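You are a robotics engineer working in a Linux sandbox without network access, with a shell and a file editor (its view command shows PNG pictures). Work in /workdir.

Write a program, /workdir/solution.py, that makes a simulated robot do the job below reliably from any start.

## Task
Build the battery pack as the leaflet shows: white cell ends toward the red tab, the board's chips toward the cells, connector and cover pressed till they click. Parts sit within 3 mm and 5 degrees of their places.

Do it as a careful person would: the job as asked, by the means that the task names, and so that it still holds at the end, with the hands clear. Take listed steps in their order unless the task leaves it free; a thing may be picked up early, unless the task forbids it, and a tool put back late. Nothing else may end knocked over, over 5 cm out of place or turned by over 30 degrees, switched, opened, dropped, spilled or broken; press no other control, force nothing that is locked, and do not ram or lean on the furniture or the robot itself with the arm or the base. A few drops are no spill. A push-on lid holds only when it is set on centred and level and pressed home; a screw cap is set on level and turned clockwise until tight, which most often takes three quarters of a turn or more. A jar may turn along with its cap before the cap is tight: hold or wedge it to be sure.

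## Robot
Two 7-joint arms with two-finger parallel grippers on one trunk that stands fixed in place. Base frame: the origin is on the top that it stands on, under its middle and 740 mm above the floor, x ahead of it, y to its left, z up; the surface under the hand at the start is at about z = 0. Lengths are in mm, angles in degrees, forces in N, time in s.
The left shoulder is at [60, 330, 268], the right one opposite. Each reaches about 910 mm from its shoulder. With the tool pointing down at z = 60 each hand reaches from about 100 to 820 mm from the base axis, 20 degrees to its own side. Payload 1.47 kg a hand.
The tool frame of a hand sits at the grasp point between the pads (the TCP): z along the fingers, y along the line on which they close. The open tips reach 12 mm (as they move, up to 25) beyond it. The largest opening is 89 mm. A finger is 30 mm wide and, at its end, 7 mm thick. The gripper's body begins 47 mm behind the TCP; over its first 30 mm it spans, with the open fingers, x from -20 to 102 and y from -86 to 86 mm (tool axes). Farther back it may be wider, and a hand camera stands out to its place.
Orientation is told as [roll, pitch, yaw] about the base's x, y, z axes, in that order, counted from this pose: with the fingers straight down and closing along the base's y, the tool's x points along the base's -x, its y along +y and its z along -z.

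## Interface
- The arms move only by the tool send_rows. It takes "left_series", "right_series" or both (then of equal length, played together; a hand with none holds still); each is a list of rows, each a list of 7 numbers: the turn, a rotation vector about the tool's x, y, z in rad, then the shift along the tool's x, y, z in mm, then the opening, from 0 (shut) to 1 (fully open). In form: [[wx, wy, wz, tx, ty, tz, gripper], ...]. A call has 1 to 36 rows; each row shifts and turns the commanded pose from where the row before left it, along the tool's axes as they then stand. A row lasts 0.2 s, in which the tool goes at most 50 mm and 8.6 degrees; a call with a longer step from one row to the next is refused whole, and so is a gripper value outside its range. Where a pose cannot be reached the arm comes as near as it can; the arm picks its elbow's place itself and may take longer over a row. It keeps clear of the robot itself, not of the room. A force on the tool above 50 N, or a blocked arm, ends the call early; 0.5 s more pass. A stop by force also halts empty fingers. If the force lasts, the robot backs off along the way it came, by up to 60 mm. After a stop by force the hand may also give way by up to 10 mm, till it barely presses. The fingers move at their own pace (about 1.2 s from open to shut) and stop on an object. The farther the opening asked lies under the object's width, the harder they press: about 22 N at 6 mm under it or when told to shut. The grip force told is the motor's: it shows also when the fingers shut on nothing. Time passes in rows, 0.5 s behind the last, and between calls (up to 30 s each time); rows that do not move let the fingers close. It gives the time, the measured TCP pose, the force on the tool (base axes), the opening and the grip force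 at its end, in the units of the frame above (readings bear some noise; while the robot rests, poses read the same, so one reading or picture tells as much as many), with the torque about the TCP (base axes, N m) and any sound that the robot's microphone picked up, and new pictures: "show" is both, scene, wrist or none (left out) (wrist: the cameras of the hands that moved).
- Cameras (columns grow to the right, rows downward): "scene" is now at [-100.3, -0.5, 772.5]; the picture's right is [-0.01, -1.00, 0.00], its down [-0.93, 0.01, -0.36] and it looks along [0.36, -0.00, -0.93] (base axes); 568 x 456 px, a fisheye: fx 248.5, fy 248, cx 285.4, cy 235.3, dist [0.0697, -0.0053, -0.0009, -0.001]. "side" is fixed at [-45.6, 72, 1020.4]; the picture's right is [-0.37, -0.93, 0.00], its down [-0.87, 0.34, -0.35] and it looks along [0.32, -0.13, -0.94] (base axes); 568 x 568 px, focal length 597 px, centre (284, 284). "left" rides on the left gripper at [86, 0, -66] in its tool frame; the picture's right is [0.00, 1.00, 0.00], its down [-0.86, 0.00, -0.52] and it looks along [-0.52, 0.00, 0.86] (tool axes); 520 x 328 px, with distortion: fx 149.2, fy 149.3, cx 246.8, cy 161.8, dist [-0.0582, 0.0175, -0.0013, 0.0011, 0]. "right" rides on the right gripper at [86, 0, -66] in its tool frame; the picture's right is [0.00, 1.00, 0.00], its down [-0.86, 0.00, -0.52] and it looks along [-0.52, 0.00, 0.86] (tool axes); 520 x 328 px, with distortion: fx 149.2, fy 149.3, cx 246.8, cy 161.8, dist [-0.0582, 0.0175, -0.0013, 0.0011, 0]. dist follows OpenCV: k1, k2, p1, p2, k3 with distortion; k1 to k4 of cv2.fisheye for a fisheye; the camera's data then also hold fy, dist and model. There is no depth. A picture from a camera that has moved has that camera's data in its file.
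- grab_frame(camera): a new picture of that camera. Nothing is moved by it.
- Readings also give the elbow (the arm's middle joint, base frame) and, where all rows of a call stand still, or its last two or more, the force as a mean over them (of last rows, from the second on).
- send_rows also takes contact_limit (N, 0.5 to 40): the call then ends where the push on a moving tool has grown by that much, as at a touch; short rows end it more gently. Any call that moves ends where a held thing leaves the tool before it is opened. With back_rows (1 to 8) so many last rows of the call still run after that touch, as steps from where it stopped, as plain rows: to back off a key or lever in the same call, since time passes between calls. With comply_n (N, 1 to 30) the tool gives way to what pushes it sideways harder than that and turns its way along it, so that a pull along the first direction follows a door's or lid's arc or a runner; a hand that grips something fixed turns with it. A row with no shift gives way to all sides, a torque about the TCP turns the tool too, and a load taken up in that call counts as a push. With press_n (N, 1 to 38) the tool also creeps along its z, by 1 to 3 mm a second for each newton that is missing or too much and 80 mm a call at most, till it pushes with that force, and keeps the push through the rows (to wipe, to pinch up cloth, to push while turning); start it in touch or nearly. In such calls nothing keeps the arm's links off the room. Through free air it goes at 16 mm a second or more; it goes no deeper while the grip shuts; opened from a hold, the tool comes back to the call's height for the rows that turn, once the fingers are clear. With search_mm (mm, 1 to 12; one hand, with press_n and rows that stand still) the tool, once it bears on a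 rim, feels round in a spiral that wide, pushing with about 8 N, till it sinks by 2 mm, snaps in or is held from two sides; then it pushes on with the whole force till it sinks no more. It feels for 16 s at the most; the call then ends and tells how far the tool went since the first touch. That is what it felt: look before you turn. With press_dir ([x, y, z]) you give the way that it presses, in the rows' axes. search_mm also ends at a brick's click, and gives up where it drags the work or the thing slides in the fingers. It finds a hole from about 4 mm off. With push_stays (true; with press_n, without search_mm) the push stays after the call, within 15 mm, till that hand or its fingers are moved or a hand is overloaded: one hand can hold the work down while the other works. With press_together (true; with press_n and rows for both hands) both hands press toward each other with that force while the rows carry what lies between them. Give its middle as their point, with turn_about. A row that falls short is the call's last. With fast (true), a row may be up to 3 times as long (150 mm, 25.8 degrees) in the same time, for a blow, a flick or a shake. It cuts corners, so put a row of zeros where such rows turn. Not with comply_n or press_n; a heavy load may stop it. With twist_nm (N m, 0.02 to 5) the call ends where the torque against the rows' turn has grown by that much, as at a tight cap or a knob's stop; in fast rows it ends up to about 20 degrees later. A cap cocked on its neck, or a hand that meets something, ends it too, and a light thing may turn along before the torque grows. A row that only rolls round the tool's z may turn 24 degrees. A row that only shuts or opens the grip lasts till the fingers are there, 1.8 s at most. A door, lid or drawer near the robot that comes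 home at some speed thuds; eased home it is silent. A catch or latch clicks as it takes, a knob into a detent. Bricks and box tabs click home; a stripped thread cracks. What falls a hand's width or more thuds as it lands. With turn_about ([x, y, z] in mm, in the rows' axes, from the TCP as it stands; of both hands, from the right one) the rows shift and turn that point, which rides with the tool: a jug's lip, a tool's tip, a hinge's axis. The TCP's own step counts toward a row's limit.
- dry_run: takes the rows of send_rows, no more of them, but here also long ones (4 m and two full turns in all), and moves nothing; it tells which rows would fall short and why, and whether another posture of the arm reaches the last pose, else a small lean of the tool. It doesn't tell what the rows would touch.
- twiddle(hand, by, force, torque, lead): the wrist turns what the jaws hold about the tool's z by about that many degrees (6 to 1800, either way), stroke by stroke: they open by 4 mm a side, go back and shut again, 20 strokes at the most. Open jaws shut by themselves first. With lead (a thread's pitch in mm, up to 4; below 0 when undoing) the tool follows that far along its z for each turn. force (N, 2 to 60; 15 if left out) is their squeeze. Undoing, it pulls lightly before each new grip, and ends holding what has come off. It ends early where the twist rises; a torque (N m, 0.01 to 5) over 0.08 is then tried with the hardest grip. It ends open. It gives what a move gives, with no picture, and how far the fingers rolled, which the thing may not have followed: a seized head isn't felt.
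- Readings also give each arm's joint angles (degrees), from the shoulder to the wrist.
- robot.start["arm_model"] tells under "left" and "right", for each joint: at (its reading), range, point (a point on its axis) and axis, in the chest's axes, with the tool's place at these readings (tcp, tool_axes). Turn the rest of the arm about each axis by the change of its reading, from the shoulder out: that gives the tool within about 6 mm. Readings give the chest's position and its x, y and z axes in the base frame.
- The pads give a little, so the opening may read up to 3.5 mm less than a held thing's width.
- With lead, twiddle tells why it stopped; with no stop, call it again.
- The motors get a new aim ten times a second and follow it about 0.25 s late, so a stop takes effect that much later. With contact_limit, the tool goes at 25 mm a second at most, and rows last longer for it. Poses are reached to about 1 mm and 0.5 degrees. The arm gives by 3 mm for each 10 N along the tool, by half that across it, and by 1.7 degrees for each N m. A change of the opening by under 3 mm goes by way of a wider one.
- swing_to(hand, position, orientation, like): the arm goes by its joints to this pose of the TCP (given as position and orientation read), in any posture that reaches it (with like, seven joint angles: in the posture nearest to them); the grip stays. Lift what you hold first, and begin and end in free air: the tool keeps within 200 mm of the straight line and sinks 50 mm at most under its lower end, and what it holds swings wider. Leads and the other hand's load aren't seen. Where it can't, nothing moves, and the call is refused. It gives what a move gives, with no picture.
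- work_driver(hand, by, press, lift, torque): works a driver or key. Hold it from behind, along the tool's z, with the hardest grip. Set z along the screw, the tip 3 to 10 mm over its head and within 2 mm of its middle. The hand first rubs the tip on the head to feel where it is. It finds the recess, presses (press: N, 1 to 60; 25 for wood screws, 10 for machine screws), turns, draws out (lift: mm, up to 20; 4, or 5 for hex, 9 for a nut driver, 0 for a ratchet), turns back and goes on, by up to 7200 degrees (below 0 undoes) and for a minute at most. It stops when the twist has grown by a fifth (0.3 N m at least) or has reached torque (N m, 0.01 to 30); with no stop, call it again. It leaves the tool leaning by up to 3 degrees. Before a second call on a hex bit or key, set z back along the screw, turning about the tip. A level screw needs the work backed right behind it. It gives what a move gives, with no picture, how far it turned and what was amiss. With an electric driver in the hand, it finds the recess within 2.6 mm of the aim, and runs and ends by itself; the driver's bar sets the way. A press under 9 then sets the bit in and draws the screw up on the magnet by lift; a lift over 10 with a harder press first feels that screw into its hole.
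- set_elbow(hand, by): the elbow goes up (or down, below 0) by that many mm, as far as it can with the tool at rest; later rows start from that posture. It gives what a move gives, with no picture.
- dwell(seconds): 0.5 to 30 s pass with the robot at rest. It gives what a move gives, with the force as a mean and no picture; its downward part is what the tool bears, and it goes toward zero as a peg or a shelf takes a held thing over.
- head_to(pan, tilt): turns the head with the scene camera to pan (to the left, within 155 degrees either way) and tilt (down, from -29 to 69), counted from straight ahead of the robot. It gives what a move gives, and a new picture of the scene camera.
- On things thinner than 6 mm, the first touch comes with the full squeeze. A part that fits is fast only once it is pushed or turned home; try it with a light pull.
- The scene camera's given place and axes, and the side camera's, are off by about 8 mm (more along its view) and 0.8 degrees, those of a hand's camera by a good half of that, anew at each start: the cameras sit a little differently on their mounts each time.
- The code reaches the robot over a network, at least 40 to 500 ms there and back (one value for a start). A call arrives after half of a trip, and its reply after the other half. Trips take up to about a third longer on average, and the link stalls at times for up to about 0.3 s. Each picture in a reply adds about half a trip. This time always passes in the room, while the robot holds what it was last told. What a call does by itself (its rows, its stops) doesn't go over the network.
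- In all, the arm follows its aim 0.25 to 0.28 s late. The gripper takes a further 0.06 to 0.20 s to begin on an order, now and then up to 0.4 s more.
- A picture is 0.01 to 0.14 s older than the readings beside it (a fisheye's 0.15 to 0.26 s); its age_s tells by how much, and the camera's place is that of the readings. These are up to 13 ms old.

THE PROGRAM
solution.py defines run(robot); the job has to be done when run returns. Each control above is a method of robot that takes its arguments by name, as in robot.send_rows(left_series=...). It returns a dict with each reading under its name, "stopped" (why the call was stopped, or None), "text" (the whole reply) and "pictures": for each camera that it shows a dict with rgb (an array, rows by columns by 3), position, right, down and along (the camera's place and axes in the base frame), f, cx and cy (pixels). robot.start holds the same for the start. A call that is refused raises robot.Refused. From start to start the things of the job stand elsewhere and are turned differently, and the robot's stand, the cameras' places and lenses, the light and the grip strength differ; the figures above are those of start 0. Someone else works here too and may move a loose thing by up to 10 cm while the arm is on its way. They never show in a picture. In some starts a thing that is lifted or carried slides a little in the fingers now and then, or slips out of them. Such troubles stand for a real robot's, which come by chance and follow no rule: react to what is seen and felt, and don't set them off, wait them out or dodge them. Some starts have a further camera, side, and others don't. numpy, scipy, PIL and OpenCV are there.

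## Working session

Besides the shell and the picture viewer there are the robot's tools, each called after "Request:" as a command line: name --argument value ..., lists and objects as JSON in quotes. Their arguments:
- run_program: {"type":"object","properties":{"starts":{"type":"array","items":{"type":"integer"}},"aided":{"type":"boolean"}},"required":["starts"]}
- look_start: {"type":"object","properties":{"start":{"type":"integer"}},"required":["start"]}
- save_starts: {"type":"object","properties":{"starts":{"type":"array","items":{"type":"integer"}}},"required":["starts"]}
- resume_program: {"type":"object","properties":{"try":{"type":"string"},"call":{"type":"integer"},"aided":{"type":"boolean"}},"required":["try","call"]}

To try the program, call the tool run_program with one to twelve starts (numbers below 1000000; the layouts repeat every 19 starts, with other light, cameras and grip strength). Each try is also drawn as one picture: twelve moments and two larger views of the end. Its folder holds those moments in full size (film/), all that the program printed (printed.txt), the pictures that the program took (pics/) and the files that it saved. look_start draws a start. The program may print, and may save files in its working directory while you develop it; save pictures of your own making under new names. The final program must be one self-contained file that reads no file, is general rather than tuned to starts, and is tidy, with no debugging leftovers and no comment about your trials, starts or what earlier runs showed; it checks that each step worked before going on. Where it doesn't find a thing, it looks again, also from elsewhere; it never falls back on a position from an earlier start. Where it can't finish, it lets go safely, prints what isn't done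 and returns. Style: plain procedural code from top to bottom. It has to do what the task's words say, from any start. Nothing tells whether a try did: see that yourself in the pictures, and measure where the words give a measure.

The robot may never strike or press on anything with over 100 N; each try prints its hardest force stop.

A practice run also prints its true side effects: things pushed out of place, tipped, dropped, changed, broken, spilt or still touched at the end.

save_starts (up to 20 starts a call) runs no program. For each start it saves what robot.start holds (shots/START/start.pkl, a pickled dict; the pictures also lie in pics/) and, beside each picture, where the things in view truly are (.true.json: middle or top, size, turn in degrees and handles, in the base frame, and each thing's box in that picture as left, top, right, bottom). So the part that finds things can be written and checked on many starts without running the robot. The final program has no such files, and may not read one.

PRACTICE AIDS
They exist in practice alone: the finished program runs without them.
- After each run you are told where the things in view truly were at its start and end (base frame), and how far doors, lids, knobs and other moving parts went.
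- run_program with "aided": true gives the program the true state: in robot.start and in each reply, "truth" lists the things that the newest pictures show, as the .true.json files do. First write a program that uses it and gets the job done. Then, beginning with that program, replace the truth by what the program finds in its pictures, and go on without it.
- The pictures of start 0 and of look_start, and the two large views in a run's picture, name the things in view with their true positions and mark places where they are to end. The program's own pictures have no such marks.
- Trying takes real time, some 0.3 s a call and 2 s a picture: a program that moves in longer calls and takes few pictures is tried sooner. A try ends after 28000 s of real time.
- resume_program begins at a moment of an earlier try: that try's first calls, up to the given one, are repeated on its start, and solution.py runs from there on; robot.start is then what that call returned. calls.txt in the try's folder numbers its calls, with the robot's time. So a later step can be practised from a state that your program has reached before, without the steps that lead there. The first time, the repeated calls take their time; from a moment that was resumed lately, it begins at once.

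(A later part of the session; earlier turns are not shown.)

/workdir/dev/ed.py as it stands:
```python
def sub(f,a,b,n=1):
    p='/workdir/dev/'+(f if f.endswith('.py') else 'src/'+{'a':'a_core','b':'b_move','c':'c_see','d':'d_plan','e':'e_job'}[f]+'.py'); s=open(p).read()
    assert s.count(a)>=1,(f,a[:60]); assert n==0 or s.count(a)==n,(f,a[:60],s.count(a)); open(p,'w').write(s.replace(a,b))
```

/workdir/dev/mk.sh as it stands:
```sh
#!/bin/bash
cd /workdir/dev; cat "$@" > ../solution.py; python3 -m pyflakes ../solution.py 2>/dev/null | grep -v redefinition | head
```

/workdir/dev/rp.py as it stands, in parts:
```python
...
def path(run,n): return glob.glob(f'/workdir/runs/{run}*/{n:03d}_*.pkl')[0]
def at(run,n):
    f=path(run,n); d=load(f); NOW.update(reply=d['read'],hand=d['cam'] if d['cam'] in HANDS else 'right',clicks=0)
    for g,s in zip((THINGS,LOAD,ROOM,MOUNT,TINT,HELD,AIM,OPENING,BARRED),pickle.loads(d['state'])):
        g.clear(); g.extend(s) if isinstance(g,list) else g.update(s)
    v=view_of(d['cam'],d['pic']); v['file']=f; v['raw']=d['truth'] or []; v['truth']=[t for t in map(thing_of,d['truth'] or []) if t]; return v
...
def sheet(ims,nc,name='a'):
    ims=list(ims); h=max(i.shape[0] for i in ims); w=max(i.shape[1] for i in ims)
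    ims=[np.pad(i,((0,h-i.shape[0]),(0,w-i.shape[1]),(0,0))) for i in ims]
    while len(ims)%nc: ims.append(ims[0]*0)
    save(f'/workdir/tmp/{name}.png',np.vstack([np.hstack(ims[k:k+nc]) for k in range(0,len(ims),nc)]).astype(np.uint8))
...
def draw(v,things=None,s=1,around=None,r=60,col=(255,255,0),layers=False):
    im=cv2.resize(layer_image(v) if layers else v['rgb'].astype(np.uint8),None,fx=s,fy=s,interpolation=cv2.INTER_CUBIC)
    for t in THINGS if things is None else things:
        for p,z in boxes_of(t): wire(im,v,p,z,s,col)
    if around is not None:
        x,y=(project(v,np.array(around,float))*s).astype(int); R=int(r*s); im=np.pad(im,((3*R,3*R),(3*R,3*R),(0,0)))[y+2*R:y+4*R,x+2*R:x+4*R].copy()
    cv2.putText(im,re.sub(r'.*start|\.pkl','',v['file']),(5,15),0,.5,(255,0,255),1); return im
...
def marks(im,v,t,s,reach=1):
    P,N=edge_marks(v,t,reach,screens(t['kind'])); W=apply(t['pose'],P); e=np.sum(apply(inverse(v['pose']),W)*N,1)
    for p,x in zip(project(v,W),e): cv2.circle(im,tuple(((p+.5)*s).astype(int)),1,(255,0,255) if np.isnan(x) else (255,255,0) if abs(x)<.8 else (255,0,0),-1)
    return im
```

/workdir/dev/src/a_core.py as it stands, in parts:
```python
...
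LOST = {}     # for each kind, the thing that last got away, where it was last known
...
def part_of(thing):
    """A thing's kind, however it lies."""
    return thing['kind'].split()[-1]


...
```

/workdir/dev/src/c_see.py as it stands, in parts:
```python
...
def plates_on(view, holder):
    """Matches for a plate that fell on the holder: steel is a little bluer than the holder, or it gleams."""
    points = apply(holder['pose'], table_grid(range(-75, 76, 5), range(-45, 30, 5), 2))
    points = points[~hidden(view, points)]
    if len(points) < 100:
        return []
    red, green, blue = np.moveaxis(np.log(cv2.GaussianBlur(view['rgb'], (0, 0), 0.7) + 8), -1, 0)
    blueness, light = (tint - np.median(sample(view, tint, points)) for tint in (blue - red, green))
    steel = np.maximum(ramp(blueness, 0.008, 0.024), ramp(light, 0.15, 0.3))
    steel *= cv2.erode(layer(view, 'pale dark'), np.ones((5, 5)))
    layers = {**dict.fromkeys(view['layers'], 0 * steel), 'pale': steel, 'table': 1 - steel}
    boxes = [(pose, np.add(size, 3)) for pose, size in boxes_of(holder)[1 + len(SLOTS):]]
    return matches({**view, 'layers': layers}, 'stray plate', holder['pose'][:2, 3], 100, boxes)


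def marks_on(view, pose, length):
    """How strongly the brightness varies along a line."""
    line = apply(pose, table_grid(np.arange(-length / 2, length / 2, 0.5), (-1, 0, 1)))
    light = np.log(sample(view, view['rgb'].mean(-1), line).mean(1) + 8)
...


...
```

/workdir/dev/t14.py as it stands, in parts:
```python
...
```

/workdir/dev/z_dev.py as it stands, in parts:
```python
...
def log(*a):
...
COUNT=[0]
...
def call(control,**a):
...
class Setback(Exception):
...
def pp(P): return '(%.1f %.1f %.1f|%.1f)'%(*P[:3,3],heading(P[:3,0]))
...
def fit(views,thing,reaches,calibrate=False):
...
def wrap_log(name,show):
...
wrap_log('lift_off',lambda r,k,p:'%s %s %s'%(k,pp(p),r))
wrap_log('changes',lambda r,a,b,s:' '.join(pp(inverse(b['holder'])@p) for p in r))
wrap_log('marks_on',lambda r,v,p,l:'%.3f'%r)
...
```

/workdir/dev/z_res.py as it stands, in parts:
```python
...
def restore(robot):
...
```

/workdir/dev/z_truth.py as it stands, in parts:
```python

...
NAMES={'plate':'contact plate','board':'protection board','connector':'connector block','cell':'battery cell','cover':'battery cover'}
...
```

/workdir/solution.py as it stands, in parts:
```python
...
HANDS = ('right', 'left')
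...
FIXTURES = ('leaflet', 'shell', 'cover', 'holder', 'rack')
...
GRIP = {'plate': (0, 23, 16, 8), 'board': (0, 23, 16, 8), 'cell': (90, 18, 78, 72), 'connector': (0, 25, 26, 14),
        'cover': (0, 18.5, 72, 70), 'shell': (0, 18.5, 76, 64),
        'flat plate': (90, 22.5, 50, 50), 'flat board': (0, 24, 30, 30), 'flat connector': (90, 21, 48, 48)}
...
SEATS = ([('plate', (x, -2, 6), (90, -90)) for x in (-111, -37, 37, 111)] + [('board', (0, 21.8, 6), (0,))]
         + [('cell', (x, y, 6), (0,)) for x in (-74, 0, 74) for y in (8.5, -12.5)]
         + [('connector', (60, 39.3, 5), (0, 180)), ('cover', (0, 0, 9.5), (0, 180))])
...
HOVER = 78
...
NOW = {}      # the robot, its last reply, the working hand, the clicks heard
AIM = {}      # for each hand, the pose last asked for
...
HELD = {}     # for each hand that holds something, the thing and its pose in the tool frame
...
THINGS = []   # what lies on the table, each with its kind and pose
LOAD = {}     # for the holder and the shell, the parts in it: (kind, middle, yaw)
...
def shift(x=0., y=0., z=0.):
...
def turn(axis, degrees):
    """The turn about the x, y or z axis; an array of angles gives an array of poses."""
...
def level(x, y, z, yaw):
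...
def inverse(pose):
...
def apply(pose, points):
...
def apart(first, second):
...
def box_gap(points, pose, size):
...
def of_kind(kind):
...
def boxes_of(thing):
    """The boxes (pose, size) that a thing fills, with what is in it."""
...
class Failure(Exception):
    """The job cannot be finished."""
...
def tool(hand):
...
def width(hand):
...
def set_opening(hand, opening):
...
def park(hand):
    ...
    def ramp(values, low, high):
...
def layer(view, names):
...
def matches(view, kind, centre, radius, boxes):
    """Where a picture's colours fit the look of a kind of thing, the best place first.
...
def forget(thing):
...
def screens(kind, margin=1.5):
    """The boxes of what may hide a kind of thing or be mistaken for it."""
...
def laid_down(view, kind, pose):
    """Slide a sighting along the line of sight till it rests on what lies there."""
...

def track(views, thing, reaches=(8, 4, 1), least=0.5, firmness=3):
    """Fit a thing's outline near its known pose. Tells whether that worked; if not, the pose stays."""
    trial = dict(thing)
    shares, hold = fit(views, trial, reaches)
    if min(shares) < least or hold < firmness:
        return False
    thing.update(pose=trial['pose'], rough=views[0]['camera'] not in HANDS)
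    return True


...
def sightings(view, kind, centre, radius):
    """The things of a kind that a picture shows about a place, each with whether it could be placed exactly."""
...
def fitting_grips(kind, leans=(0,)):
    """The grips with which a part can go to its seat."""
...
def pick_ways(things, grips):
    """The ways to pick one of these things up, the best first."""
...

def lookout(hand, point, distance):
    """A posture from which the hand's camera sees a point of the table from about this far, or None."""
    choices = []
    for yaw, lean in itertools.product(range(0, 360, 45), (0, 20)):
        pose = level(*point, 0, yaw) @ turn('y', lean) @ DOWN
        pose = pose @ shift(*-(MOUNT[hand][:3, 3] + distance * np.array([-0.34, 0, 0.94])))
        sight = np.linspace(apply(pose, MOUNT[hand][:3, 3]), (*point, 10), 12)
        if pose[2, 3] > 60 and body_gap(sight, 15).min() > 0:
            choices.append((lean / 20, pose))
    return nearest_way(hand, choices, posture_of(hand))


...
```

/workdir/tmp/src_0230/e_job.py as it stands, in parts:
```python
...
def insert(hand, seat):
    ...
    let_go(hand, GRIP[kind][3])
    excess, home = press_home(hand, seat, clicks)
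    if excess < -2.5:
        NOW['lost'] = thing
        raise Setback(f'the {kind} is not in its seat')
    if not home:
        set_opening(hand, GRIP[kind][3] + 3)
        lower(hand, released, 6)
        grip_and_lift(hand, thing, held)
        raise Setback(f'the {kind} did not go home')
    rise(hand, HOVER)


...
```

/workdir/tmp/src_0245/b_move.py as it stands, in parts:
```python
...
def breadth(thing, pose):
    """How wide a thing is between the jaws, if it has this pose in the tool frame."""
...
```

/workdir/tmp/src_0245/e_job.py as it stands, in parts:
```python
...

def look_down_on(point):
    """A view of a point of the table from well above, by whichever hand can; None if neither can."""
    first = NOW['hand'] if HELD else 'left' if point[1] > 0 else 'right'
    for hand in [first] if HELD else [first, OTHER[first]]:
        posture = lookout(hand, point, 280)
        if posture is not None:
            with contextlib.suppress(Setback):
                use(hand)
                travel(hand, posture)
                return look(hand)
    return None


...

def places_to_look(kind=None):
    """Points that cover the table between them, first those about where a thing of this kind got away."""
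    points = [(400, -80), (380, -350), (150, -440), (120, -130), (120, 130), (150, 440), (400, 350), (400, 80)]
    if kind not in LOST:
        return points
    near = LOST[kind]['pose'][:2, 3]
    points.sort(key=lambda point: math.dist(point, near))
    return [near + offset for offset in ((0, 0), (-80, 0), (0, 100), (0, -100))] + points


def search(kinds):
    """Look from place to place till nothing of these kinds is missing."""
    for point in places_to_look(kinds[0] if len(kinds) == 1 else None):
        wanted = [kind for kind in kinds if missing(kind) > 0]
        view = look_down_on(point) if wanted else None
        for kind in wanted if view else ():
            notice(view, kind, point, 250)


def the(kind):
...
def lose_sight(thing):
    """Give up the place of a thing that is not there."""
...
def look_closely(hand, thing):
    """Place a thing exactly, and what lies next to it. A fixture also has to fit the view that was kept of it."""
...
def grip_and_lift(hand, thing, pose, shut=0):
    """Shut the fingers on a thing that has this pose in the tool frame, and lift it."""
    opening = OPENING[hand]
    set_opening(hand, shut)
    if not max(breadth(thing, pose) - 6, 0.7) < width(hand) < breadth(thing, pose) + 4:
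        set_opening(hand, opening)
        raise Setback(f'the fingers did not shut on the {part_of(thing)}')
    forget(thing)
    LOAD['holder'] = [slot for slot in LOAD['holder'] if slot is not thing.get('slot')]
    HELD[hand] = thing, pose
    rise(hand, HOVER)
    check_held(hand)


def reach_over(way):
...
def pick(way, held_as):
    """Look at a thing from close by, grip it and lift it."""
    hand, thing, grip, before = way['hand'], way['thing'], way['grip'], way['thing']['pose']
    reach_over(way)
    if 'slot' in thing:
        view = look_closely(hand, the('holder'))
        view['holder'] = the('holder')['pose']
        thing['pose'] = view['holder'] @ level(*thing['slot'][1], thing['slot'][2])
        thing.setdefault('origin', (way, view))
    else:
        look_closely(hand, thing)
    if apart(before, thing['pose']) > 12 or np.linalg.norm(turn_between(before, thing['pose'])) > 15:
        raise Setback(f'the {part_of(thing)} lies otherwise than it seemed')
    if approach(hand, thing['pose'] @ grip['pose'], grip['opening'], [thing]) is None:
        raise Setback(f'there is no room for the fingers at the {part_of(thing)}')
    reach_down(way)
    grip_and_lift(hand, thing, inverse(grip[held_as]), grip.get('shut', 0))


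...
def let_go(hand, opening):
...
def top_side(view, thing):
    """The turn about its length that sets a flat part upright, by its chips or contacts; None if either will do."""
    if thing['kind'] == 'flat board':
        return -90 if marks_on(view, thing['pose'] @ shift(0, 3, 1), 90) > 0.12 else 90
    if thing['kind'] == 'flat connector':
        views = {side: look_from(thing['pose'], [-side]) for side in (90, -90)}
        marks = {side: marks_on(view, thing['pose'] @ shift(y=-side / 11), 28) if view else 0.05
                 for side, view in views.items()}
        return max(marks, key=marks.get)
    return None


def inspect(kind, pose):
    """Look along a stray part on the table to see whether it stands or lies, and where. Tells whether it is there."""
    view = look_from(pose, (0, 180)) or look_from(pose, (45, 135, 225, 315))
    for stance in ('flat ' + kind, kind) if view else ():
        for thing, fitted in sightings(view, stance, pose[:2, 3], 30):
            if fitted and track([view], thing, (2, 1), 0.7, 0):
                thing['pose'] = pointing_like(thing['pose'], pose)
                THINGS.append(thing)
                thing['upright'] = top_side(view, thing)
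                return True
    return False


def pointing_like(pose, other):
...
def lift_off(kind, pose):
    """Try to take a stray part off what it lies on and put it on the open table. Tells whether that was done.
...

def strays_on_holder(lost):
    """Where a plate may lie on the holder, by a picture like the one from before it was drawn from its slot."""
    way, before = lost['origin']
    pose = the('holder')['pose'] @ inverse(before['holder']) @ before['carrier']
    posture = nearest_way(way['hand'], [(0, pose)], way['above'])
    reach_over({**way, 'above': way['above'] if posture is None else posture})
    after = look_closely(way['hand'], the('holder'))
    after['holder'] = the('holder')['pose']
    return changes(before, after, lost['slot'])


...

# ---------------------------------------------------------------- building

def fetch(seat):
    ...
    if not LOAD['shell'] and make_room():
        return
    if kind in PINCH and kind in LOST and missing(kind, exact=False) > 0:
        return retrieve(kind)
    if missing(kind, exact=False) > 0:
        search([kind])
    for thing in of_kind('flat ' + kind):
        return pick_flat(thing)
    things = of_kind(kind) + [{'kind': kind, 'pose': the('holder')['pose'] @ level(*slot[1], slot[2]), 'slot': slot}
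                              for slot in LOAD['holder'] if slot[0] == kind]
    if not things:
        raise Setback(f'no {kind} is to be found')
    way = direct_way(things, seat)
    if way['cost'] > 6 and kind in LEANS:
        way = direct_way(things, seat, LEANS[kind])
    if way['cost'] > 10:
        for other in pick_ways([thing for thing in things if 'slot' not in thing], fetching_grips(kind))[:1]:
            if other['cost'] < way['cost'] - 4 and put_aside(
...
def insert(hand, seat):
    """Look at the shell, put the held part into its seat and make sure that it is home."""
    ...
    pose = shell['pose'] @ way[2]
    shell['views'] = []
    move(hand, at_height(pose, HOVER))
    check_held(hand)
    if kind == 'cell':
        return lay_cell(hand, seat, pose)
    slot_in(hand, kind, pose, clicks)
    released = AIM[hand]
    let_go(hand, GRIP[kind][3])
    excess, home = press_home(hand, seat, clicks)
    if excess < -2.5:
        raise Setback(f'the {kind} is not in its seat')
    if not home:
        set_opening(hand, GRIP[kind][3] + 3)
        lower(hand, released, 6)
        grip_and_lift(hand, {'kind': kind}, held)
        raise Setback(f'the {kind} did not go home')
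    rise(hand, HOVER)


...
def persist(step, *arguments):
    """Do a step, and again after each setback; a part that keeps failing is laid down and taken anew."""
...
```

```bash
cd /workdir/dev; export OMP_NUM_THREADS=1; cat > /workdir/tmp/e1.py <<'E'
import sys; sys.path.insert(0,'/workdir/dev')
from ed import sub
sub('c',"""    steel = np.maximum(ramp(blueness, 0.008, 0.024), ramp(light, 0.15, 0.3))
    steel *= cv2.erode(layer(view, 'pale dark'), np.ones((5, 5)))
    layers = {**dict.fromkeys(view['layers'], 0 * steel), 'pale': steel, 'table': 1 - steel}
""","""    steel = np.maximum(ramp(blueness, 0.008, 0.024), ramp(light, 0.15, 0.3))
    inside = cv2.erode(layer(view, 'pale dark'), np.ones((5, 5)))
    layers = {**dict.fromkeys(view['layers'], 0 * steel), 'pale': steel * inside, 'table': 0.6 - (steel - 0.4) * inside}
""")
s=open('/workdir/dev/src/e_job.py').read()
a=s.index('def strays_on_holder('); b=s.index('# ---------------------------------------------------------------- building')
s=s[:a]+'''def strays(kind, point, last):
    """Look at a place for a part that got away. Tells where it may lie, the likeliest pose first."""
    view, stray = look_down_on(point, 220), 'stray ' + kind
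    if view is None:
        return []
    found = matches(view, stray, point, 220, screens(stray))
    found += [match for holder in of_kind('holder') if kind == 'plate' for match in plates_on(view, holder)]
    found.sort(key=lambda match: min(apart(match[1], last), 150) / 600 - match[0])
    return [pointing_like(laid_down(view, 'flat ' + kind, pose), last) for score, pose, _ in found
            if score > (0.3 if kind == 'board' else 0.52)]


def in_slot(slot):
    return {'kind': slot[0], 'pose': the('holder')['pose'] @ level(*slot[1], slot[2]), 'slot': slot}


def retrieve(kind):
    """Get back a small part that is missing: from its slot, from what it fell on, or by finding it on the table."""
    last, homes = LOST[kind]['pose'], [in_slot(LOST[kind]['slot'])] if 'slot' in LOST[kind] else []
    near = any(math.dist(home['pose'][:2, 3], last[:2, 3]) < 20 for home in homes)
    for count, aside, at_home in ((2, 0, near), (2, 4, near), (12, 0, False), (4, -4, True), (12, 7, False)):
        for way in pick_ways(homes * at_home, fitting_grips(kind))[:1]:
            with contextlib.suppress(Setback):
                return pick(way, 'seated')
            rise(way['hand'], HOVER)
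        for point in places_to_look(last)[:count]:
            for pose in strays(kind, point, last)[:2]:
                rests = any(box_gap(pose[:3, 3], *boxes_of(thing)[0]) < 8 for thing in THINGS if thing['kind'] in FIXTURES)
                if lift_off(kind, pose @ shift(y=aside)) if rests else inspect(kind, pose):
                    return None
        for home, side in itertools.product(homes * at_home, (13, -13) if kind == 'plate' else ()):
            if lift_off(kind, home['pose'] @ shift(y=side)):
                return None
    raise Failure(f'the {kind} that got away cannot be had back')


'''+s[b:]
open('/workdir/dev/src/e_job.py','w').write(s)
sub('e',"def look_down_on(point):","def look_down_on(point, distance=280):")
sub('e',"lookout(hand, point, 280)","lookout(hand, point, distance)")
sub('e',"""def places_to_look(kind=None):
    \"\"\"Points that cover the table between them, first those about where a thing of this kind got away.\"\"\"""","""def places_to_look(last):
    \"\"\"Points that cover the table between them, first those about the pose at which a thing was last known.\"\"\"""")
sub('e',"""    if kind not in LOST:
        return points
    near = LOST[kind]['pose'][:2, 3]
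""","""    if last is None:
        return points
    near = last[:2, 3]
""")
sub('e',"places_to_look(kinds[0] if len(kinds) == 1 else None)","places_to_look(LOST[kinds[0]]['pose'] if len(kinds) == 1 and kinds[0] in LOST else None)")
sub('e',"""    if not max(breadth(thing, pose) - 6, 0.7) < width(hand) < breadth(thing, pose) + 4:
        set_opening(hand, opening)
        raise Setback(f'the fingers did not shut on the {part_of(thing)}')
    forget(thing)
    LOAD['holder'] = [slot for slot in LOAD['holder'] if slot is not thing.get('slot')]
""","""    LOAD['holder'] = [slot for slot in LOAD['holder'] if slot is not thing.get('slot')]
    if not max(breadth(thing, pose) - 6, 0.7) < width(hand) < breadth(thing, pose) + 4:
        set_opening(hand, opening)
        lose_sight(thing)
    forget(thing)
""")
sub('e',"""        view = look_closely(hand, the('holder'))
        view['holder'] = the('holder')['pose']
        thing['pose'] = view['holder'] @ level(*thing['slot'][1], thing['slot'][2])
        thing.setdefault('origin', (way, view))
""","""        look_closely(hand, the('holder'))
        thing.update(in_slot(thing['slot']))
""")
sub('e',"""of_kind(kind) + [{'kind': kind, 'pose': the('holder')['pose'] @ level(*slot[1], slot[2]), 'slot': slot}
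                              for slot in LOAD['holder'] if slot[0] == kind]""","of_kind(kind) + [in_slot(slot) for slot in LOAD['holder'] if slot[0] == kind]")
sub('e',"""    let_go(hand, GRIP[kind][3])
    excess""","""    thing = let_go(hand, GRIP[kind][3])
    excess""")
sub('e',"grip_and_lift(hand, {'kind': kind}, held)","grip_and_lift(hand, thing, held)")
sub('e',"""        return -90 if marks_on(view, thing['pose'] @ shift(0, 3, 1), 90) > 0.12 else 90
""","""        marks = [marks_on(view, thing['pose'] @ shift(0, y, 1), 90) for y in (3, -3)]
        if marks[1] > max(marks[0], 0.15):
            thing['pose'] = thing['pose'] @ turn('z', 180)
        return -90 if max(marks) > 0.15 else 90
""")
sub('e',"""    for stance in ('flat ' + kind, kind) if view else ():
        for thing, fitted in sightings(view, stance, pose[:2, 3], 30):
            if fitted and track([view], thing, (2, 1), 0.7, 0):
                thing['pose'] = pointing_like(thing['pose'], pose)
                THINGS.append(thing)
                thing['upright'] = top_side(view, thing)
                return True
    return False
""","""    found = [(fit([view], thing, (2, 1))[0][0], thing) for stance in (('flat ' + kind, kind) if view else ())
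             for thing, fitted in sightings(view, stance, pose[:2, 3], 30) if fitted]
    share, thing = max(found, key=lambda pair: pair[0], default=(0, None))
    if share > 0.7:
        thing['pose'] = pointing_like(thing['pose'], pose)
        thing['upright'] = top_side(view, thing)
        THINGS.append(thing)
    return share > 0.7
""")
sub('c',"def track(views, thing, reaches=(8, 4, 1), least=0.5, firmness=3):","def track(views, thing, reaches=(8, 4, 1), least=0.5, firmness=2):")
sub('z_dev.py',"wrap_log('changes',lambda r,a,b,s:' '.join(pp(inverse(b['holder'])@p) for p in r))","wrap_log('strays',lambda r,k,p,l:'#%d '%COUNT[0]+' '.join(pp(p) for p in r))")
E
python3 /workdir/tmp/e1.py; python3 t14.py | head -14
cat > z_slip.py <<'E'

# ---- simulated slips (development only): PLAN maps the number of parts built in to a slip
RNG=np.random.default_rng(SEED)
def truth_log(kind):
    T=[o for o in NOW['reply'].get('truth') or [] if o['name']==NAMES[kind]]
    homes=[apply(t['pose'],p[1]) for f in('holder','shell') for t in of_kind(f) for p in LOAD[f]]
    for o in T:
        if min([math.dist(o['centre'],h) for h in homes],default=99)>4 and (kind!='cell' or min([math.dist(o['centre'],t['pose'][:3,3]) for t in of_kind('cell')],default=99)>8):
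            log('    TRUE #%d'%COUNT[0],kind,o['centre'],'yaw',o['yaw'],'tilt',o.get('tilt'),o['foot_top_z'])
def slip(hand):
    w=width(hand); g=min(1,(w+RNG.uniform(5,9))/89); d=RNG.normal(0,JOLT,2)
    call('send_rows',**{hand+'_series':[[0,0,0,*d,0,g],[0,0,0,*d,0,g],[0,0,0,*-d,0,g],[0,0,0,*-d,0,g]]}); call('send_rows',**{hand+'_series':[[0]*7]})
    log('SLIP',HELD[hand][0]['kind'],pp(tool(hand))); NOW['slipped']=part_of(HELD[hand][0])
def due(hand,how):
    n=len(LOAD['shell'])
    if hand in HELD and HELD[hand][0]['kind']==SEATS[n][0] and PLAN.get(n,'x')[0]==how: return PLAN.pop(n)
_rise=rise
def rise(hand,height):
    d=due(hand,'r')
    if d: _rise(hand,AIM[hand][2,3]+d[1]); slip(hand)
    _rise(hand,height)
_swing=swing
def swing(hand,start,goal):
    d=due(hand,'s') if np.abs(goal-start).max()>20 else None
    if d:
        mid=start+(goal-start)*d[1]; _swing(hand,start,mid); slip(hand); start=mid
    return _swing(hand,start,goal)
_line_up=line_up
def line_up(hand,pose):
    if due(hand,'l'): slip(hand)
    _line_up(hand,pose)
_look=look
def look(hand):
    v=_look(hand)
    if NOW.get('slipped') and not HELD: truth_log(NOW['slipped'])
    return v
_fill=fill
def fill(seat):
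    _fill(seat); NOW['slipped']=None
E
cat > ex15.py <<'E'

SEED=1; JOLT=4
PLAN={0:('r',25),1:('r',45),2:('s',.4),3:('r',35),4:('s',.3),5:('r',40),6:('s',.5),11:('r',45),12:('r',40)}
def run(robot):
    restore(robot)
    for seat in SEATS[len(LOAD['shell']):]:
        try: persist(fill,seat)
        except Failure as f: log('FAILURE',f); break
    for h in HANDS: rise(h,HOVER); park(h)
E
python3 mkres.py 019_start106 37; ./mk.sh src/*.py z_dev.py z_res.py z_truth.py ex15.py z_slip.py; python3 -c "import ast;ast.parse(open('/workdir/solution.py').read())"
```

```text
021 3 z147 [(69, -25, 7, 115)] 0.50(69.8 -22.7 7.0|-102.6) 0.37(-22.2 -19.8 7.0|-102.6) 0.36(17.8 -18.2 7.0|-102.6)
021 4 z263 [(69, -25, 7, 115)] 0.67(67.8 -24.7 7.0|-102.6) 0.38(-22.2 -19.8 7.0|-102.6) 0.37(17.8 -18.2 7.0|-102.6)
021 5 z160 [(69, -25, 7, 115)] 0.40(-22.2 -21.8 7.0|-90.6) 0.40(69.8 -22.7 7.0|101.4) 0.39(17.8 -20.2 7.0|-102.6)
021 12 z147 [(-16, -27, 10, 90), (71, -58, 6, 105)] 0.73(-16.3 -29.8 7.0|101.4) 0.51(-47.8 16.5 7.0|149.4) 0.50(-72.3 -29.3 7.0|-90.6)
021 13 z263 [(-16, -27, 10, 90), (71, -58, 6, 105)] 0.62(-20.3 -27.8 7.0|101.4) 0.32(71.4 -56.7 7.0|-102.6) 0.31(-8.1 -11.9 7.0|-174.6)
021 14 z160 [(-16, -27, 10, 90), (71, -58, 6, 105)] 0.73(-16.3 -29.8 7.0|113.4) 0.58(-27.9 14.3 7.0|-174.6) 0.51(-55.9 14.5 7.0|173.4)
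022 3 z147 [(25, -25, 11, 25)] 0.40(11.7 -32.1 7.0|89.4) 0.36(-22.2 -21.8 7.0|-114.6) 0.31(34.4 37.6 7.0|-174.6)
022 6 z146 [(-72, -21, 11, 0), (12, -57, 6, 112)] 0.65(-67.7 30.7 7.0|89.4) 0.43(9.4 -54.1 7.0|149.4) 0.43(-74.3 -27.2 7.0|-90.6)
022 10 z148 [(-72, -24, 11, 0), (-10, -25, 11, 0), (12, -58, 6, 111)] 0.60(-34.0 2.4 7.0|-114.7) 0.50(-38.3 -23.5 7.0|101.3) 0.49(-43.8 14.5 7.0|161.3)
022 14 z146 [(-73, -24, 11, 0), (-9, -27, 11, 0), (48, -31, 7, 67), (-3, -67, 2, 100)] 0.78(49.5 -28.8 7.0|101.1) 0.55(-69.5 29.1 7.0|89.1) 0.52(-55.8 12.9 7.0|173.1)
017 34 z151 [] 0.79(47.5 -20.2 7.0|-94.5) 0.34(-43.5 36.7 7.0|-178.5) 0.34(36.4 36.3 7.0|-178.5)
017 35 z263 [] 0.73(49.2 -19.2 7.0|-94.7) 0.38(-22.5 -20.7 7.0|-94.7)
017 36 z150 [] 0.83(43.7 -17.9 7.0|-94.7) 0.34(-36.2 36.5 7.0|-178.7) 0.34(40.9 36.6 7.0|-178.7)
017 37 z150 [] 0.44(41.0 -17.2 7.0|-94.6)
['90'] 228.1
```

```bash
cd /workdir/dev; python3 - <<'E'
from ed import sub
sub('e',"def look_down_on(point, distance=280):","def look_down_on(point):")
sub('e',"lookout(hand, point, distance)","lookout(hand, point, 280)")
sub('e',"look_down_on(point, 220)","look_down_on(point)")
sub('e',"matches(view, stray, point, 220,","matches(view, stray, point, 250,")
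sub('e',"else 0.52)]","else 0.5)]")
E
./mk.sh src/*.py z_dev.py z_res.py z_truth.py ex15.py z_slip.py
```

```text
(no output)
```

Request:
resume_program --try "019_start106" --call 90 --aided true

```text
start 106: the program ran to its end; ended at 896 s after 358 calls; force stops 0; side effects: none; picture: runs/026_start106/film.png
truly, at the start (base frame, mm): battery shell middle [173.0, 133.0, 6.0], turned -69.0 degrees; battery cell middle [552.0, 280.0, 9.0], turned 62.0 degrees; battery cell middle [383.0, -184.0, 9.0], turned -98.0 degrees; battery cell middle [360.0, 153.0, 13.0], turned -69.0 degrees; battery cell middle [246.0, -153.0, 9.0], turned -117.0 degrees; battery cell middle [366.0, 300.0, 9.0], turned 33.0 degrees; battery cell middle [294.0, -11.0, 9.0], turned -90.0 degrees; contact plate middle [366.0, -333.0, 13.0], turned -90.0 degrees; contact plate middle [366.0, -373.0, 13.0], turned -90.0 degrees; contact plate middle [367.0, -413.0, 13.0], turned -90.0 degrees; contact plate middle [367.0, -453.0, 13.0], turned -90.0 degrees; protection board middle [431.0, -392.0, 13.0], turned -90.0 degrees; connector block middle [139.0, -169.0, 8.0], turned 165.0 degrees; battery cover middle [472.0, -110.0, 10.0], turned -92.0 degrees; ribbed cell holder middle [370.0, 152.0, 4.0], turned -90.0 degrees; leaflet middle [624.0, -123.0, 133.0], turned -89.0 degrees
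truly, at the end (base frame, mm): battery shell middle [234.0, 51.0, 6.0], turned -99.0 degrees; battery cell middle [552.0, 280.0, 9.0], turned 62.0 degrees; battery cell middle [383.0, -184.0, 9.0], turned -98.0 degrees; battery cell middle [360.0, 153.0, 13.0], turned -69.0 degrees; battery cell middle [246.0, -153.0, 9.0], turned -117.0 degrees; battery cell middle [366.0, 300.0, 9.0], turned 33.0 degrees; battery cell middle [294.0, -11.0, 9.0], turned -90.0 degrees; contact plate middle [365.0, -334.0, 13.0], turned -89.0 degrees; contact plate middle [365.0, -204.0, 20.0], turned -96.0 degrees; contact plate middle [228.0, 98.0, 12.0], turned 81.0 degrees; contact plate middle [241.0, 171.0, 12.0], turned -99.0 degrees; protection board middle [431.0, -393.0, 13.0], turned -89.0 degrees; connector block middle [139.0, -169.0, 8.0], turned 165.0 degrees; battery cover middle [472.0, -110.0, 10.0], turned -92.0 degrees
```

```bash
cd /workdir/dev; cat lg2.py; python3 lg2.py 026_start106 0 2000 "fit|press |lower|heard" | cut -c1-190
```

```text
import sys,re,glob
f=glob.glob(f'/workdir/runs/{sys.argv[1]}*/log.txt')[0]; a,b=float(sys.argv[2]),float(sys.argv[3]); skip=sys.argv[4] if len(sys.argv)>4 else 'swing off'; last=None
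for l in open(f):
    if not a<=float(l.split()[0])<=b or re.search(skip,l): continue
    l=re.sub(r'\[[^\]]*\]',lambda m:re.sub(r'-?\d+\.\d*',lambda v:'%.0f'%float(v[0]),m[0]) if m[0].count('.')>4 else m[0],l)
    l=re.sub(r'(\.\d)\d+',r'\1',re.sub(r' +',' ',l)).strip().replace('[ ','[').replace(' ]',']').replace('swing_to it found no way there; nothing moved ','')
    k=l.split(' ',1)[1]
    if k!=last: print(l[:150])
    last=k
223.2 pick plate right cost 1.0 grip 0.0 (367.7 -453.1 13.0|0.7) [-22 -10 0 156 0 34 -22]
232.3 reach_down plate (367.5 -452.9 13.0|0.7)
242.8 SLIP plate (367.2 -453.2 61.2|0.6)
243.9 SETBACK the plate slipped from the hand #2
243.9 retrieve plate (366.4 -452.9 54.7|0.6)
243.9 pick plate right cost 0.0 grip 0.0 (367.5 -452.9 13.0|0.7) [-22 -10 -0 156 -0 34 -22]
247.6 TRUE #3 plate [369.0, -453.0, 16.0] yaw -90.0 tilt 9 [4.0, 28.0]
247.6 reach_down plate (367.2 -452.7 13.0|0.6)
280.8 press_home plate 7.3 False
288.8 SETBACK the plate did not go home #4
293.7 swing off 6.3 [62 7 0 136 -0 37 -109] [56 7 6 136 -2 37 -108] None
316.2 press_home plate 6.8 False
324.8 SETBACK the plate did not go home #6
324.8 set_down (240.0 220.0 32.0|170.8)
336.0 swing off 3.9 [62 7 0 136 -0 37 -109] [58 7 4 136 -1 37 -108] None
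337.0 TRUE #7 plate [234.0, 222.0, 9.0] yaw 81.0 tilt 0 [0.0, 18.0]
337.0 pick plate right cost 0.0 grip 0.0 (239.8 220.7 9.0|170.8) [72 31 0 101 -0 49 81]
345.2 TRUE #8 plate [234.0, 222.0, 9.0] yaw 81.0 tilt 0 [0.0, 18.0]
345.2 reach_down plate (234.4 221.6 9.0|168.9)
378.0 press_home plate -0.2 True
379.0 fill DONE 1 plate
380.8 swing off 3.6 [62 7 -0 136 0 37 -109] [58 7 4 136 -1 37 -108] None
381.8 pick plate right cost 0.0 grip 0.0 (366.8 -412.7 13.0|0.6) [-15 -13 -0 159 -0 34 -16]
388.3 reach_down plate (366.9 -412.7 13.0|0.6)
400.3 SLIP plate (367.7 -413.8 80.9|0.6)
400.3 SETBACK the plate slipped from the hand #11
400.3 retrieve plate (367.7 -413.8 57.9|0.6)
400.3 pick plate right cost 0.0 grip 0.0 (366.9 -412.7 13.0|0.6) [-15 -13 0 159 0 34 -16]
402.8 TRUE #12 plate [373.0, -414.0, 16.0] yaw -89.0 tilt 10 [4.0, 29.0]
402.8 reach_down plate (367.2 -414.0 13.0|0.9)
433.1 press_home plate 7.4 False
441.3 SETBACK the plate did not go home #13
442.7 swing off 4.1 [74 4 0 140 -0 36 83] [70 4 4 140 -1 36 84] None
463.5 press_home plate 7.3 False
472.0 SETBACK the plate did not go home #15
472.0 set_down (220.0 220.0 32.0|-9.6)
484.6 TRUE #16 plate [226.0, 220.0, 9.0] yaw -100.0 tilt 0 [0.0, 18.0]
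484.6 pick plate right cost 0.0 grip 0.0 (220.4 220.7 9.0|-9.6) [74 30 0 102 -0 48 83]
489.7 TRUE #17 plate [226.0, 220.0, 9.0] yaw -100.0 tilt 0 [0.0, 18.0]
489.7 SETBACK the plate is not where it was last seen #17
489.7 retrieve plate (220.4 220.7 9.0|-9.6)
498.6 TRUE #18 plate [226.0, 220.0, 9.0] yaw -100.0 tilt 0 [0.0, 18.0]
498.6 strays #18 (222.6 224.7 1.5|-12.0)
504.3 TRUE #19 plate [226.0, 220.0, 9.0] yaw -100.0 tilt 0 [0.0, 18.0]
504.3 inspect plate (222.6 224.7 1.5|-12.0) -> [('plate', '(225.4 219.9 9.0|-9.8)', None)]
504.3 pick plate right cost 1.0 grip 0.0 (225.4 219.9 9.0|-9.8) [73 30 -0 102 0 48 83]
510.3 swing off 4.0 [37 2 -0 98 -0 79 83] [33 2 4 98 -0 79 84] None
513.8 TRUE #20 plate [226.0, 220.0, 9.0] yaw -100.0 tilt 0 [0.0, 18.0]
513.8 reach_down plate (225.7 219.9 9.0|-9.3)
528.3 swing off 3.7 [69 11 -0 130 0 38 -102] [65 11 4 130 -1 39 -101] None
547.3 press_home plate -0.5 True
548.4 fill DONE 2 plate
549.7 swing off 3.5 [62 8 0 135 -0 37 -109] [58 8 3 136 -0 37 -109] None
550.8 pick plate right cost 0.1 grip 0.0 (366.5 -374.0 13.0|0.9) [-8 -15 0 160 0 34 -9]
556.8 reach_down plate (366.5 -374.1 13.0|0.9)
571.3 SLIP plate (376.5 -203.9 79.7|-3.0)
573.3 swing off 7.9 [67 -0 0 145 0 35 76] [59 -0 8 145 0 35 76] None
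573.3 SETBACK the plate slipped from the hand #23
573.3 no travel right [59 -0 8 145 0 35 76] [67 -0 0 145 0 35 76] [251 66 42 251 66 42]
573.3 retrieve plate (211.5 25.6 55.2|-9.3)
579.5 TRUE #24 plate [365.0, -204.0, 20.0] yaw -96.0 tilt 39 [0.0, 39.0]
579.5 strays #24
585.2 TRUE #25 plate [365.0, -204.0, 20.0] yaw -96.0 tilt 39 [0.0, 39.0]
585.2 strays #25
589.0 TRUE #26 plate [365.0, -204.0, 20.0] yaw -96.0 tilt 39 [0.0, 39.0]
589.0 strays #26 (195.1 -69.2 1.5|-12.0)
595.4 TRUE #27 plate [365.0, -204.0, 20.0] yaw -96.0 tilt 39 [0.0, 39.0]
595.4 inspect plate (195.1 -69.2 1.5|-12.0) -> []
598.6 TRUE #28 plate [365.0, -204.0, 20.0] yaw -96.0 tilt 39 [0.0, 39.0]
598.6 strays #28 (197.8 -71.0 1.5|-12.0)
602.8 TRUE #29 plate [365.0, -204.0, 20.0] yaw -96.0 tilt 39 [0.0, 39.0]
602.8 inspect plate (197.8 -71.0 1.5|-12.0) -> []
606.2 TRUE #30 plate [365.0, -204.0, 20.0] yaw -96.0 tilt 39 [0.0, 39.0]
606.2 strays #30 (197.9 -71.2 1.5|-12.0)
610.7 TRUE #31 plate [365.0, -204.0, 20.0] yaw -96.0 tilt 39 [0.0, 39.0]
610.7 inspect plate (197.9 -71.2 1.5|-12.0) -> []
614.0 TRUE #32 plate [365.0, -204.0, 20.0] yaw -96.0 tilt 39 [0.0, 39.0]
614.0 strays #32 (197.8 -71.0 1.5|-12.0)
617.1 swing off 3.3 [68 8 -0 134 0 37 -124] [71 9 -3 134 1 38 -125] None
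618.1 TRUE #33 plate [365.0, -204.0, 20.0] yaw -96.0 tilt 39 [0.0, 39.0]
618.1 inspect plate (197.8 -71.0 1.5|-12.0) -> []
621.8 TRUE #34 plate [365.0, -204.0, 20.0] yaw -96.0 tilt 39 [0.0, 39.0]
621.8 strays #34
629.2 TRUE #35 plate [365.0, -204.0, 20.0] yaw -96.0 tilt 39 [0.0, 39.0]
629.2 strays #35 (197.2 -68.3 1.5|-12.0)
634.6 swing off 4.6 [68 -19 -0 164 -0 35 80] [64 -19 5 164 2 35 79] None
635.6 TRUE #36 plate [365.0, -204.0, 20.0] yaw -96.0 tilt 39 [0.0, 39.0]
635.6 inspect plate (197.2 -68.3 1.5|-12.0) -> []
642.4 TRUE #37 plate [365.0, -204.0, 20.0] yaw -96.0 tilt 39 [0.0, 39.0]
642.4 strays #37
649.8 TRUE #38 plate [365.0, -204.0, 20.0] yaw -96.0 tilt 39 [0.0, 39.0]
649.8 strays #38 (196.3 -70.2 1.5|-12.0)
654.4 TRUE #39 plate [365.0, -204.0, 20.0] yaw -96.0 tilt 39 [0.0, 39.0]
654.4 inspect plate (196.3 -70.2 1.5|-12.0) -> []
660.8 TRUE #40 plate [365.0, -204.0, 20.0] yaw -96.0 tilt 39 [0.0, 39.0]
660.8 strays #40 (196.2 -70.4 1.5|-12.0)
665.5 swing off 5.4 [68 8 0 134 -0 37 -124] [62 8 6 134 -2 37 -123] None
666.5 TRUE #41 plate [365.0, -204.0, 20.0] yaw -96.0 tilt 39 [0.0, 39.0]
666.5 inspect plate (196.2 -70.4 1.5|-12.0) -> []
671.8 swing off 3.2 [35 -5 0 128 0 57 35] [32 -5 3 128 0 57 35] None
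672.8 TRUE #42 plate [365.0, -204.0, 20.0] yaw -96.0 tilt 39 [0.0, 39.0]
672.8 strays #42 (195.4 -69.7 1.5|-12.0)
677.4 TRUE #43 plate [365.0, -204.0, 20.0] yaw -96.0 tilt 39 [0.0, 39.0]
677.4 inspect plate (195.4 -69.7 1.5|-12.0) -> []
683.7 TRUE #44 plate [365.0, -204.0, 20.0] yaw -96.0 tilt 39 [0.0, 39.0]
683.7 strays #44
690.2 TRUE #45 plate [365.0, -204.0, 20.0] yaw -96.0 tilt 39 [0.0, 39.0]
690.2 strays #45
698.3 TRUE #46 plate [365.0, -204.0, 20.0] yaw -96.0 tilt 39 [0.0, 39.0]
698.3 strays #46
705.6 TRUE #47 plate [365.0, -204.0, 20.0] yaw -96.0 tilt 39 [0.0, 39.0]
705.6 strays #47
705.6 pick plate right cost 0.1 grip 0.0 (366.5 -374.1 13.0|0.9) [-8 -15 0 160 0 34 -9]
711.9 TRUE #48 plate [365.0, -204.0, 20.0] yaw -96.0 tilt 39 [0.0, 39.0]
711.9 reach_down plate (366.4 -374.0 13.0|0.9)
719.4 SETBACK the plate is not where it was last seen #48
728.2 TRUE #49 plate [365.0, -204.0, 20.0] yaw -96.0 tilt 39 [0.0, 39.0]
728.2 strays #49
732.4 TRUE #50 plate [365.0, -204.0, 20.0] yaw -96.0 tilt 39 [0.0, 39.0]
732.4 strays #50 (237.3 171.8 13.5|-12.0)
740.2 reach_down stray plate (236.5 167.8 28.0|-12.0)
746.6 STOP stopped in row 1 (left hand): the held thing left the tool; the commanded pose is now the measured one
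748.0 SETBACK the plate is not where it was last seen #50
750.4 lift_off plate (236.5 167.8 13.5|-12.0) False
754.0 TRUE #51 plate [365.0, -204.0, 20.0] yaw -96.0 tilt 39 [0.0, 39.0]
754.0 TRUE #51 plate [241.0, 171.0, 12.0] yaw -99.0 tilt 0 [3.0, 21.0]
754.0 strays #51
761.4 TRUE #52 plate [365.0, -204.0, 20.0] yaw -96.0 tilt 39 [0.0, 39.0]
761.4 TRUE #52 plate [241.0, 171.0, 12.0] yaw -99.0 tilt 0 [3.0, 21.0]
761.4 strays #52 (203.3 -72.3 1.5|-12.0)
767.0 swing off 3.5 [67 -19 -0 164 -0 35 79] [64 -19 4 164 2 35 77] None
768.0 TRUE #53 plate [365.0, -204.0, 20.0] yaw -96.0 tilt 39 [0.0, 39.0]
768.0 TRUE #53 plate [241.0, 171.0, 12.0] yaw -99.0 tilt 0 [3.0, 21.0]
768.0 inspect plate (203.3 -72.3 1.5|-12.0) -> []
776.5 reach_down stray plate (366.2 -361.0 13.0|0.9)
784.8 SETBACK the plate is not where it was last seen #53
787.5 lift_off plate (366.2 -361.0 13.0|0.9) False
788.9 reach_down stray plate (366.6 -387.0 13.0|0.9)
797.5 SETBACK the plate is not where it was last seen #53
800.3 lift_off plate (366.6 -387.0 13.0|0.9) False
804.1 TRUE #54 plate [365.0, -204.0, 20.0] yaw -96.0 tilt 39 [0.0, 39.0]
804.1 TRUE #54 plate [241.0, 171.0, 12.0] yaw -99.0 tilt 0 [3.0, 21.0]
804.1 strays #54
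808.9 TRUE #55 plate [365.0, -204.0, 20.0] yaw -96.0 tilt 39 [0.0, 39.0]
808.9 TRUE #55 plate [241.0, 171.0, 12.0] yaw -99.0 tilt 0 [3.0, 21.0]
808.9 strays #55
812.8 TRUE #56 plate [365.0, -204.0, 20.0] yaw -96.0 tilt 39 [0.0, 39.0]
812.8 TRUE #56 plate [241.0, 171.0, 12.0] yaw -99.0 tilt 0 [3.0, 21.0]
812.8 strays #56
820.1 TRUE #57 plate [365.0, -204.0, 20.0] yaw -96.0 tilt 39 [0.0, 39.0]
820.1 TRUE #57 plate [241.0, 171.0, 12.0] yaw -99.0 tilt 0 [3.0, 21.0]
820.1 strays #57 (203.3 -70.4 1.5|-12.0)
823.3 swing off 3.8 [67 -19 -0 164 -0 35 79] [63 -19 4 164 2 35 77] None
824.3 TRUE #58 plate [365.0, -204.0, 20.0] yaw -96.0 tilt 39 [0.0, 39.0]
824.3 TRUE #58 plate [241.0, 171.0, 12.0] yaw -99.0 tilt 0 [3.0, 21.0]
824.3 inspect plate (203.3 -70.4 1.5|-12.0) -> []
831.0 TRUE #59 plate [365.0, -204.0, 20.0] yaw -96.0 tilt 39 [0.0, 39.0]
831.0 TRUE #59 plate [241.0, 171.0, 12.0] yaw -99.0 tilt 0 [3.0, 21.0]
831.0 strays #59
838.3 TRUE #60 plate [365.0, -204.0, 20.0] yaw -96.0 tilt 39 [0.0, 39.0]
838.3 TRUE #60 plate [241.0, 171.0, 12.0] yaw -99.0 tilt 0 [3.0, 21.0]
838.3 strays #60
845.5 TRUE #61 plate [365.0, -204.0, 20.0] yaw -96.0 tilt 39 [0.0, 39.0]
845.5 TRUE #61 plate [241.0, 171.0, 12.0] yaw -99.0 tilt 0 [3.0, 21.0]
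845.5 strays #61 (200.3 -70.4 1.5|-12.0)
850.4 swing off 3.1 [67 8 -0 134 0 37 -125] [64 8 3 134 -1 37 -124] None
851.5 TRUE #62 plate [365.0, -204.0, 20.0] yaw -96.0 tilt 39 [0.0, 39.0]
851.5 TRUE #62 plate [241.0, 171.0, 12.0] yaw -99.0 tilt 0 [3.0, 21.0]
851.5 inspect plate (200.3 -70.4 1.5|-12.0) -> []
858.0 TRUE #63 plate [365.0, -204.0, 20.0] yaw -96.0 tilt 39 [0.0, 39.0]
858.0 TRUE #63 plate [241.0, 171.0, 12.0] yaw -99.0 tilt 0 [3.0, 21.0]
858.0 strays #63 (200.3 -71.7 1.5|-12.0)
863.1 TRUE #64 plate [365.0, -204.0, 20.0] yaw -96.0 tilt 39 [0.0, 39.0]
863.1 TRUE #64 plate [241.0, 171.0, 12.0] yaw -99.0 tilt 0 [3.0, 21.0]
863.1 inspect plate (200.3 -71.7 1.5|-12.0) -> []
869.4 TRUE #65 plate [365.0, -204.0, 20.0] yaw -96.0 tilt 39 [0.0, 39.0]
869.4 TRUE #65 plate [241.0, 171.0, 12.0] yaw -99.0 tilt 0 [3.0, 21.0]
869.4 strays #65
876.1 TRUE #66 plate [365.0, -204.0, 20.0] yaw -96.0 tilt 39 [0.0, 39.0]
876.1 TRUE #66 plate [241.0, 171.0, 12.0] yaw -99.0 tilt 0 [3.0, 21.0]
876.1 strays #66
884.4 TRUE #67 plate [365.0, -204.0, 20.0] yaw -96.0 tilt 39 [0.0, 39.0]
884.4 TRUE #67 plate [241.0, 171.0, 12.0] yaw -99.0 tilt 0 [3.0, 21.0]
884.4 strays #67
892.0 TRUE #68 plate [365.0, -204.0, 20.0] yaw -96.0 tilt 39 [0.0, 39.0]
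892.0 TRUE #68 plate [241.0, 171.0, 12.0] yaw -99.0 tilt 0 [3.0, 21.0]
892.0 strays #68
892.0 FAILURE the plate that got away cannot be had back
```

```bash
cd /workdir/dev; export OMP_NUM_THREADS=1; cat > t15.py <<'E'
from rp import *
ims=[]
for n,c in ((24,(365,-204,20)),(26,(365,-204,20)),(34,(365,-204,20)),(37,(365,-204,20)),(50,(241,171,12)),(26,(197,-70,2))):
    v=at('026_start106',n)
    for lay in (False,True): ims.append(draw(v,THINGS if lay else [],s=4,around=c,r=45,layers=lay))
    print(n,' '.join('%.2f%s'%(s,pp(p)) for s,p,_ in matches(v,'stray plate',c[:2],250,screens('stray plate'))))
sheet(ims,4)
E
python3 t15.py
```

```text
24 0.45(197.0 -70.0 9.0|168.0) 0.39(385.0 -160.0 9.0|0.0) 0.38(235.0 -174.0 9.0|120.0)
26 0.50(201.0 -70.0 9.0|168.0) 0.50(137.0 -170.0 9.0|0.0) 0.44(295.0 -24.0 9.0|84.0)
34 0.38(295.0 -36.0 9.0|156.0) 0.38(199.0 -68.0 9.0|168.0) 0.37(259.0 -130.0 9.0|132.0)
37 0.38(297.0 8.0 9.0|0.0)
50 0.50(237.0 175.0 9.0|168.0) 0.50(197.0 -69.0 9.0|168.0) 0.49(225.0 101.0 9.0|168.0)
26 0.50(202.0 -70.0 9.0|168.0) 0.50(138.0 -170.0 9.0|168.0) 0.50(236.0 176.0 9.0|168.0)
```

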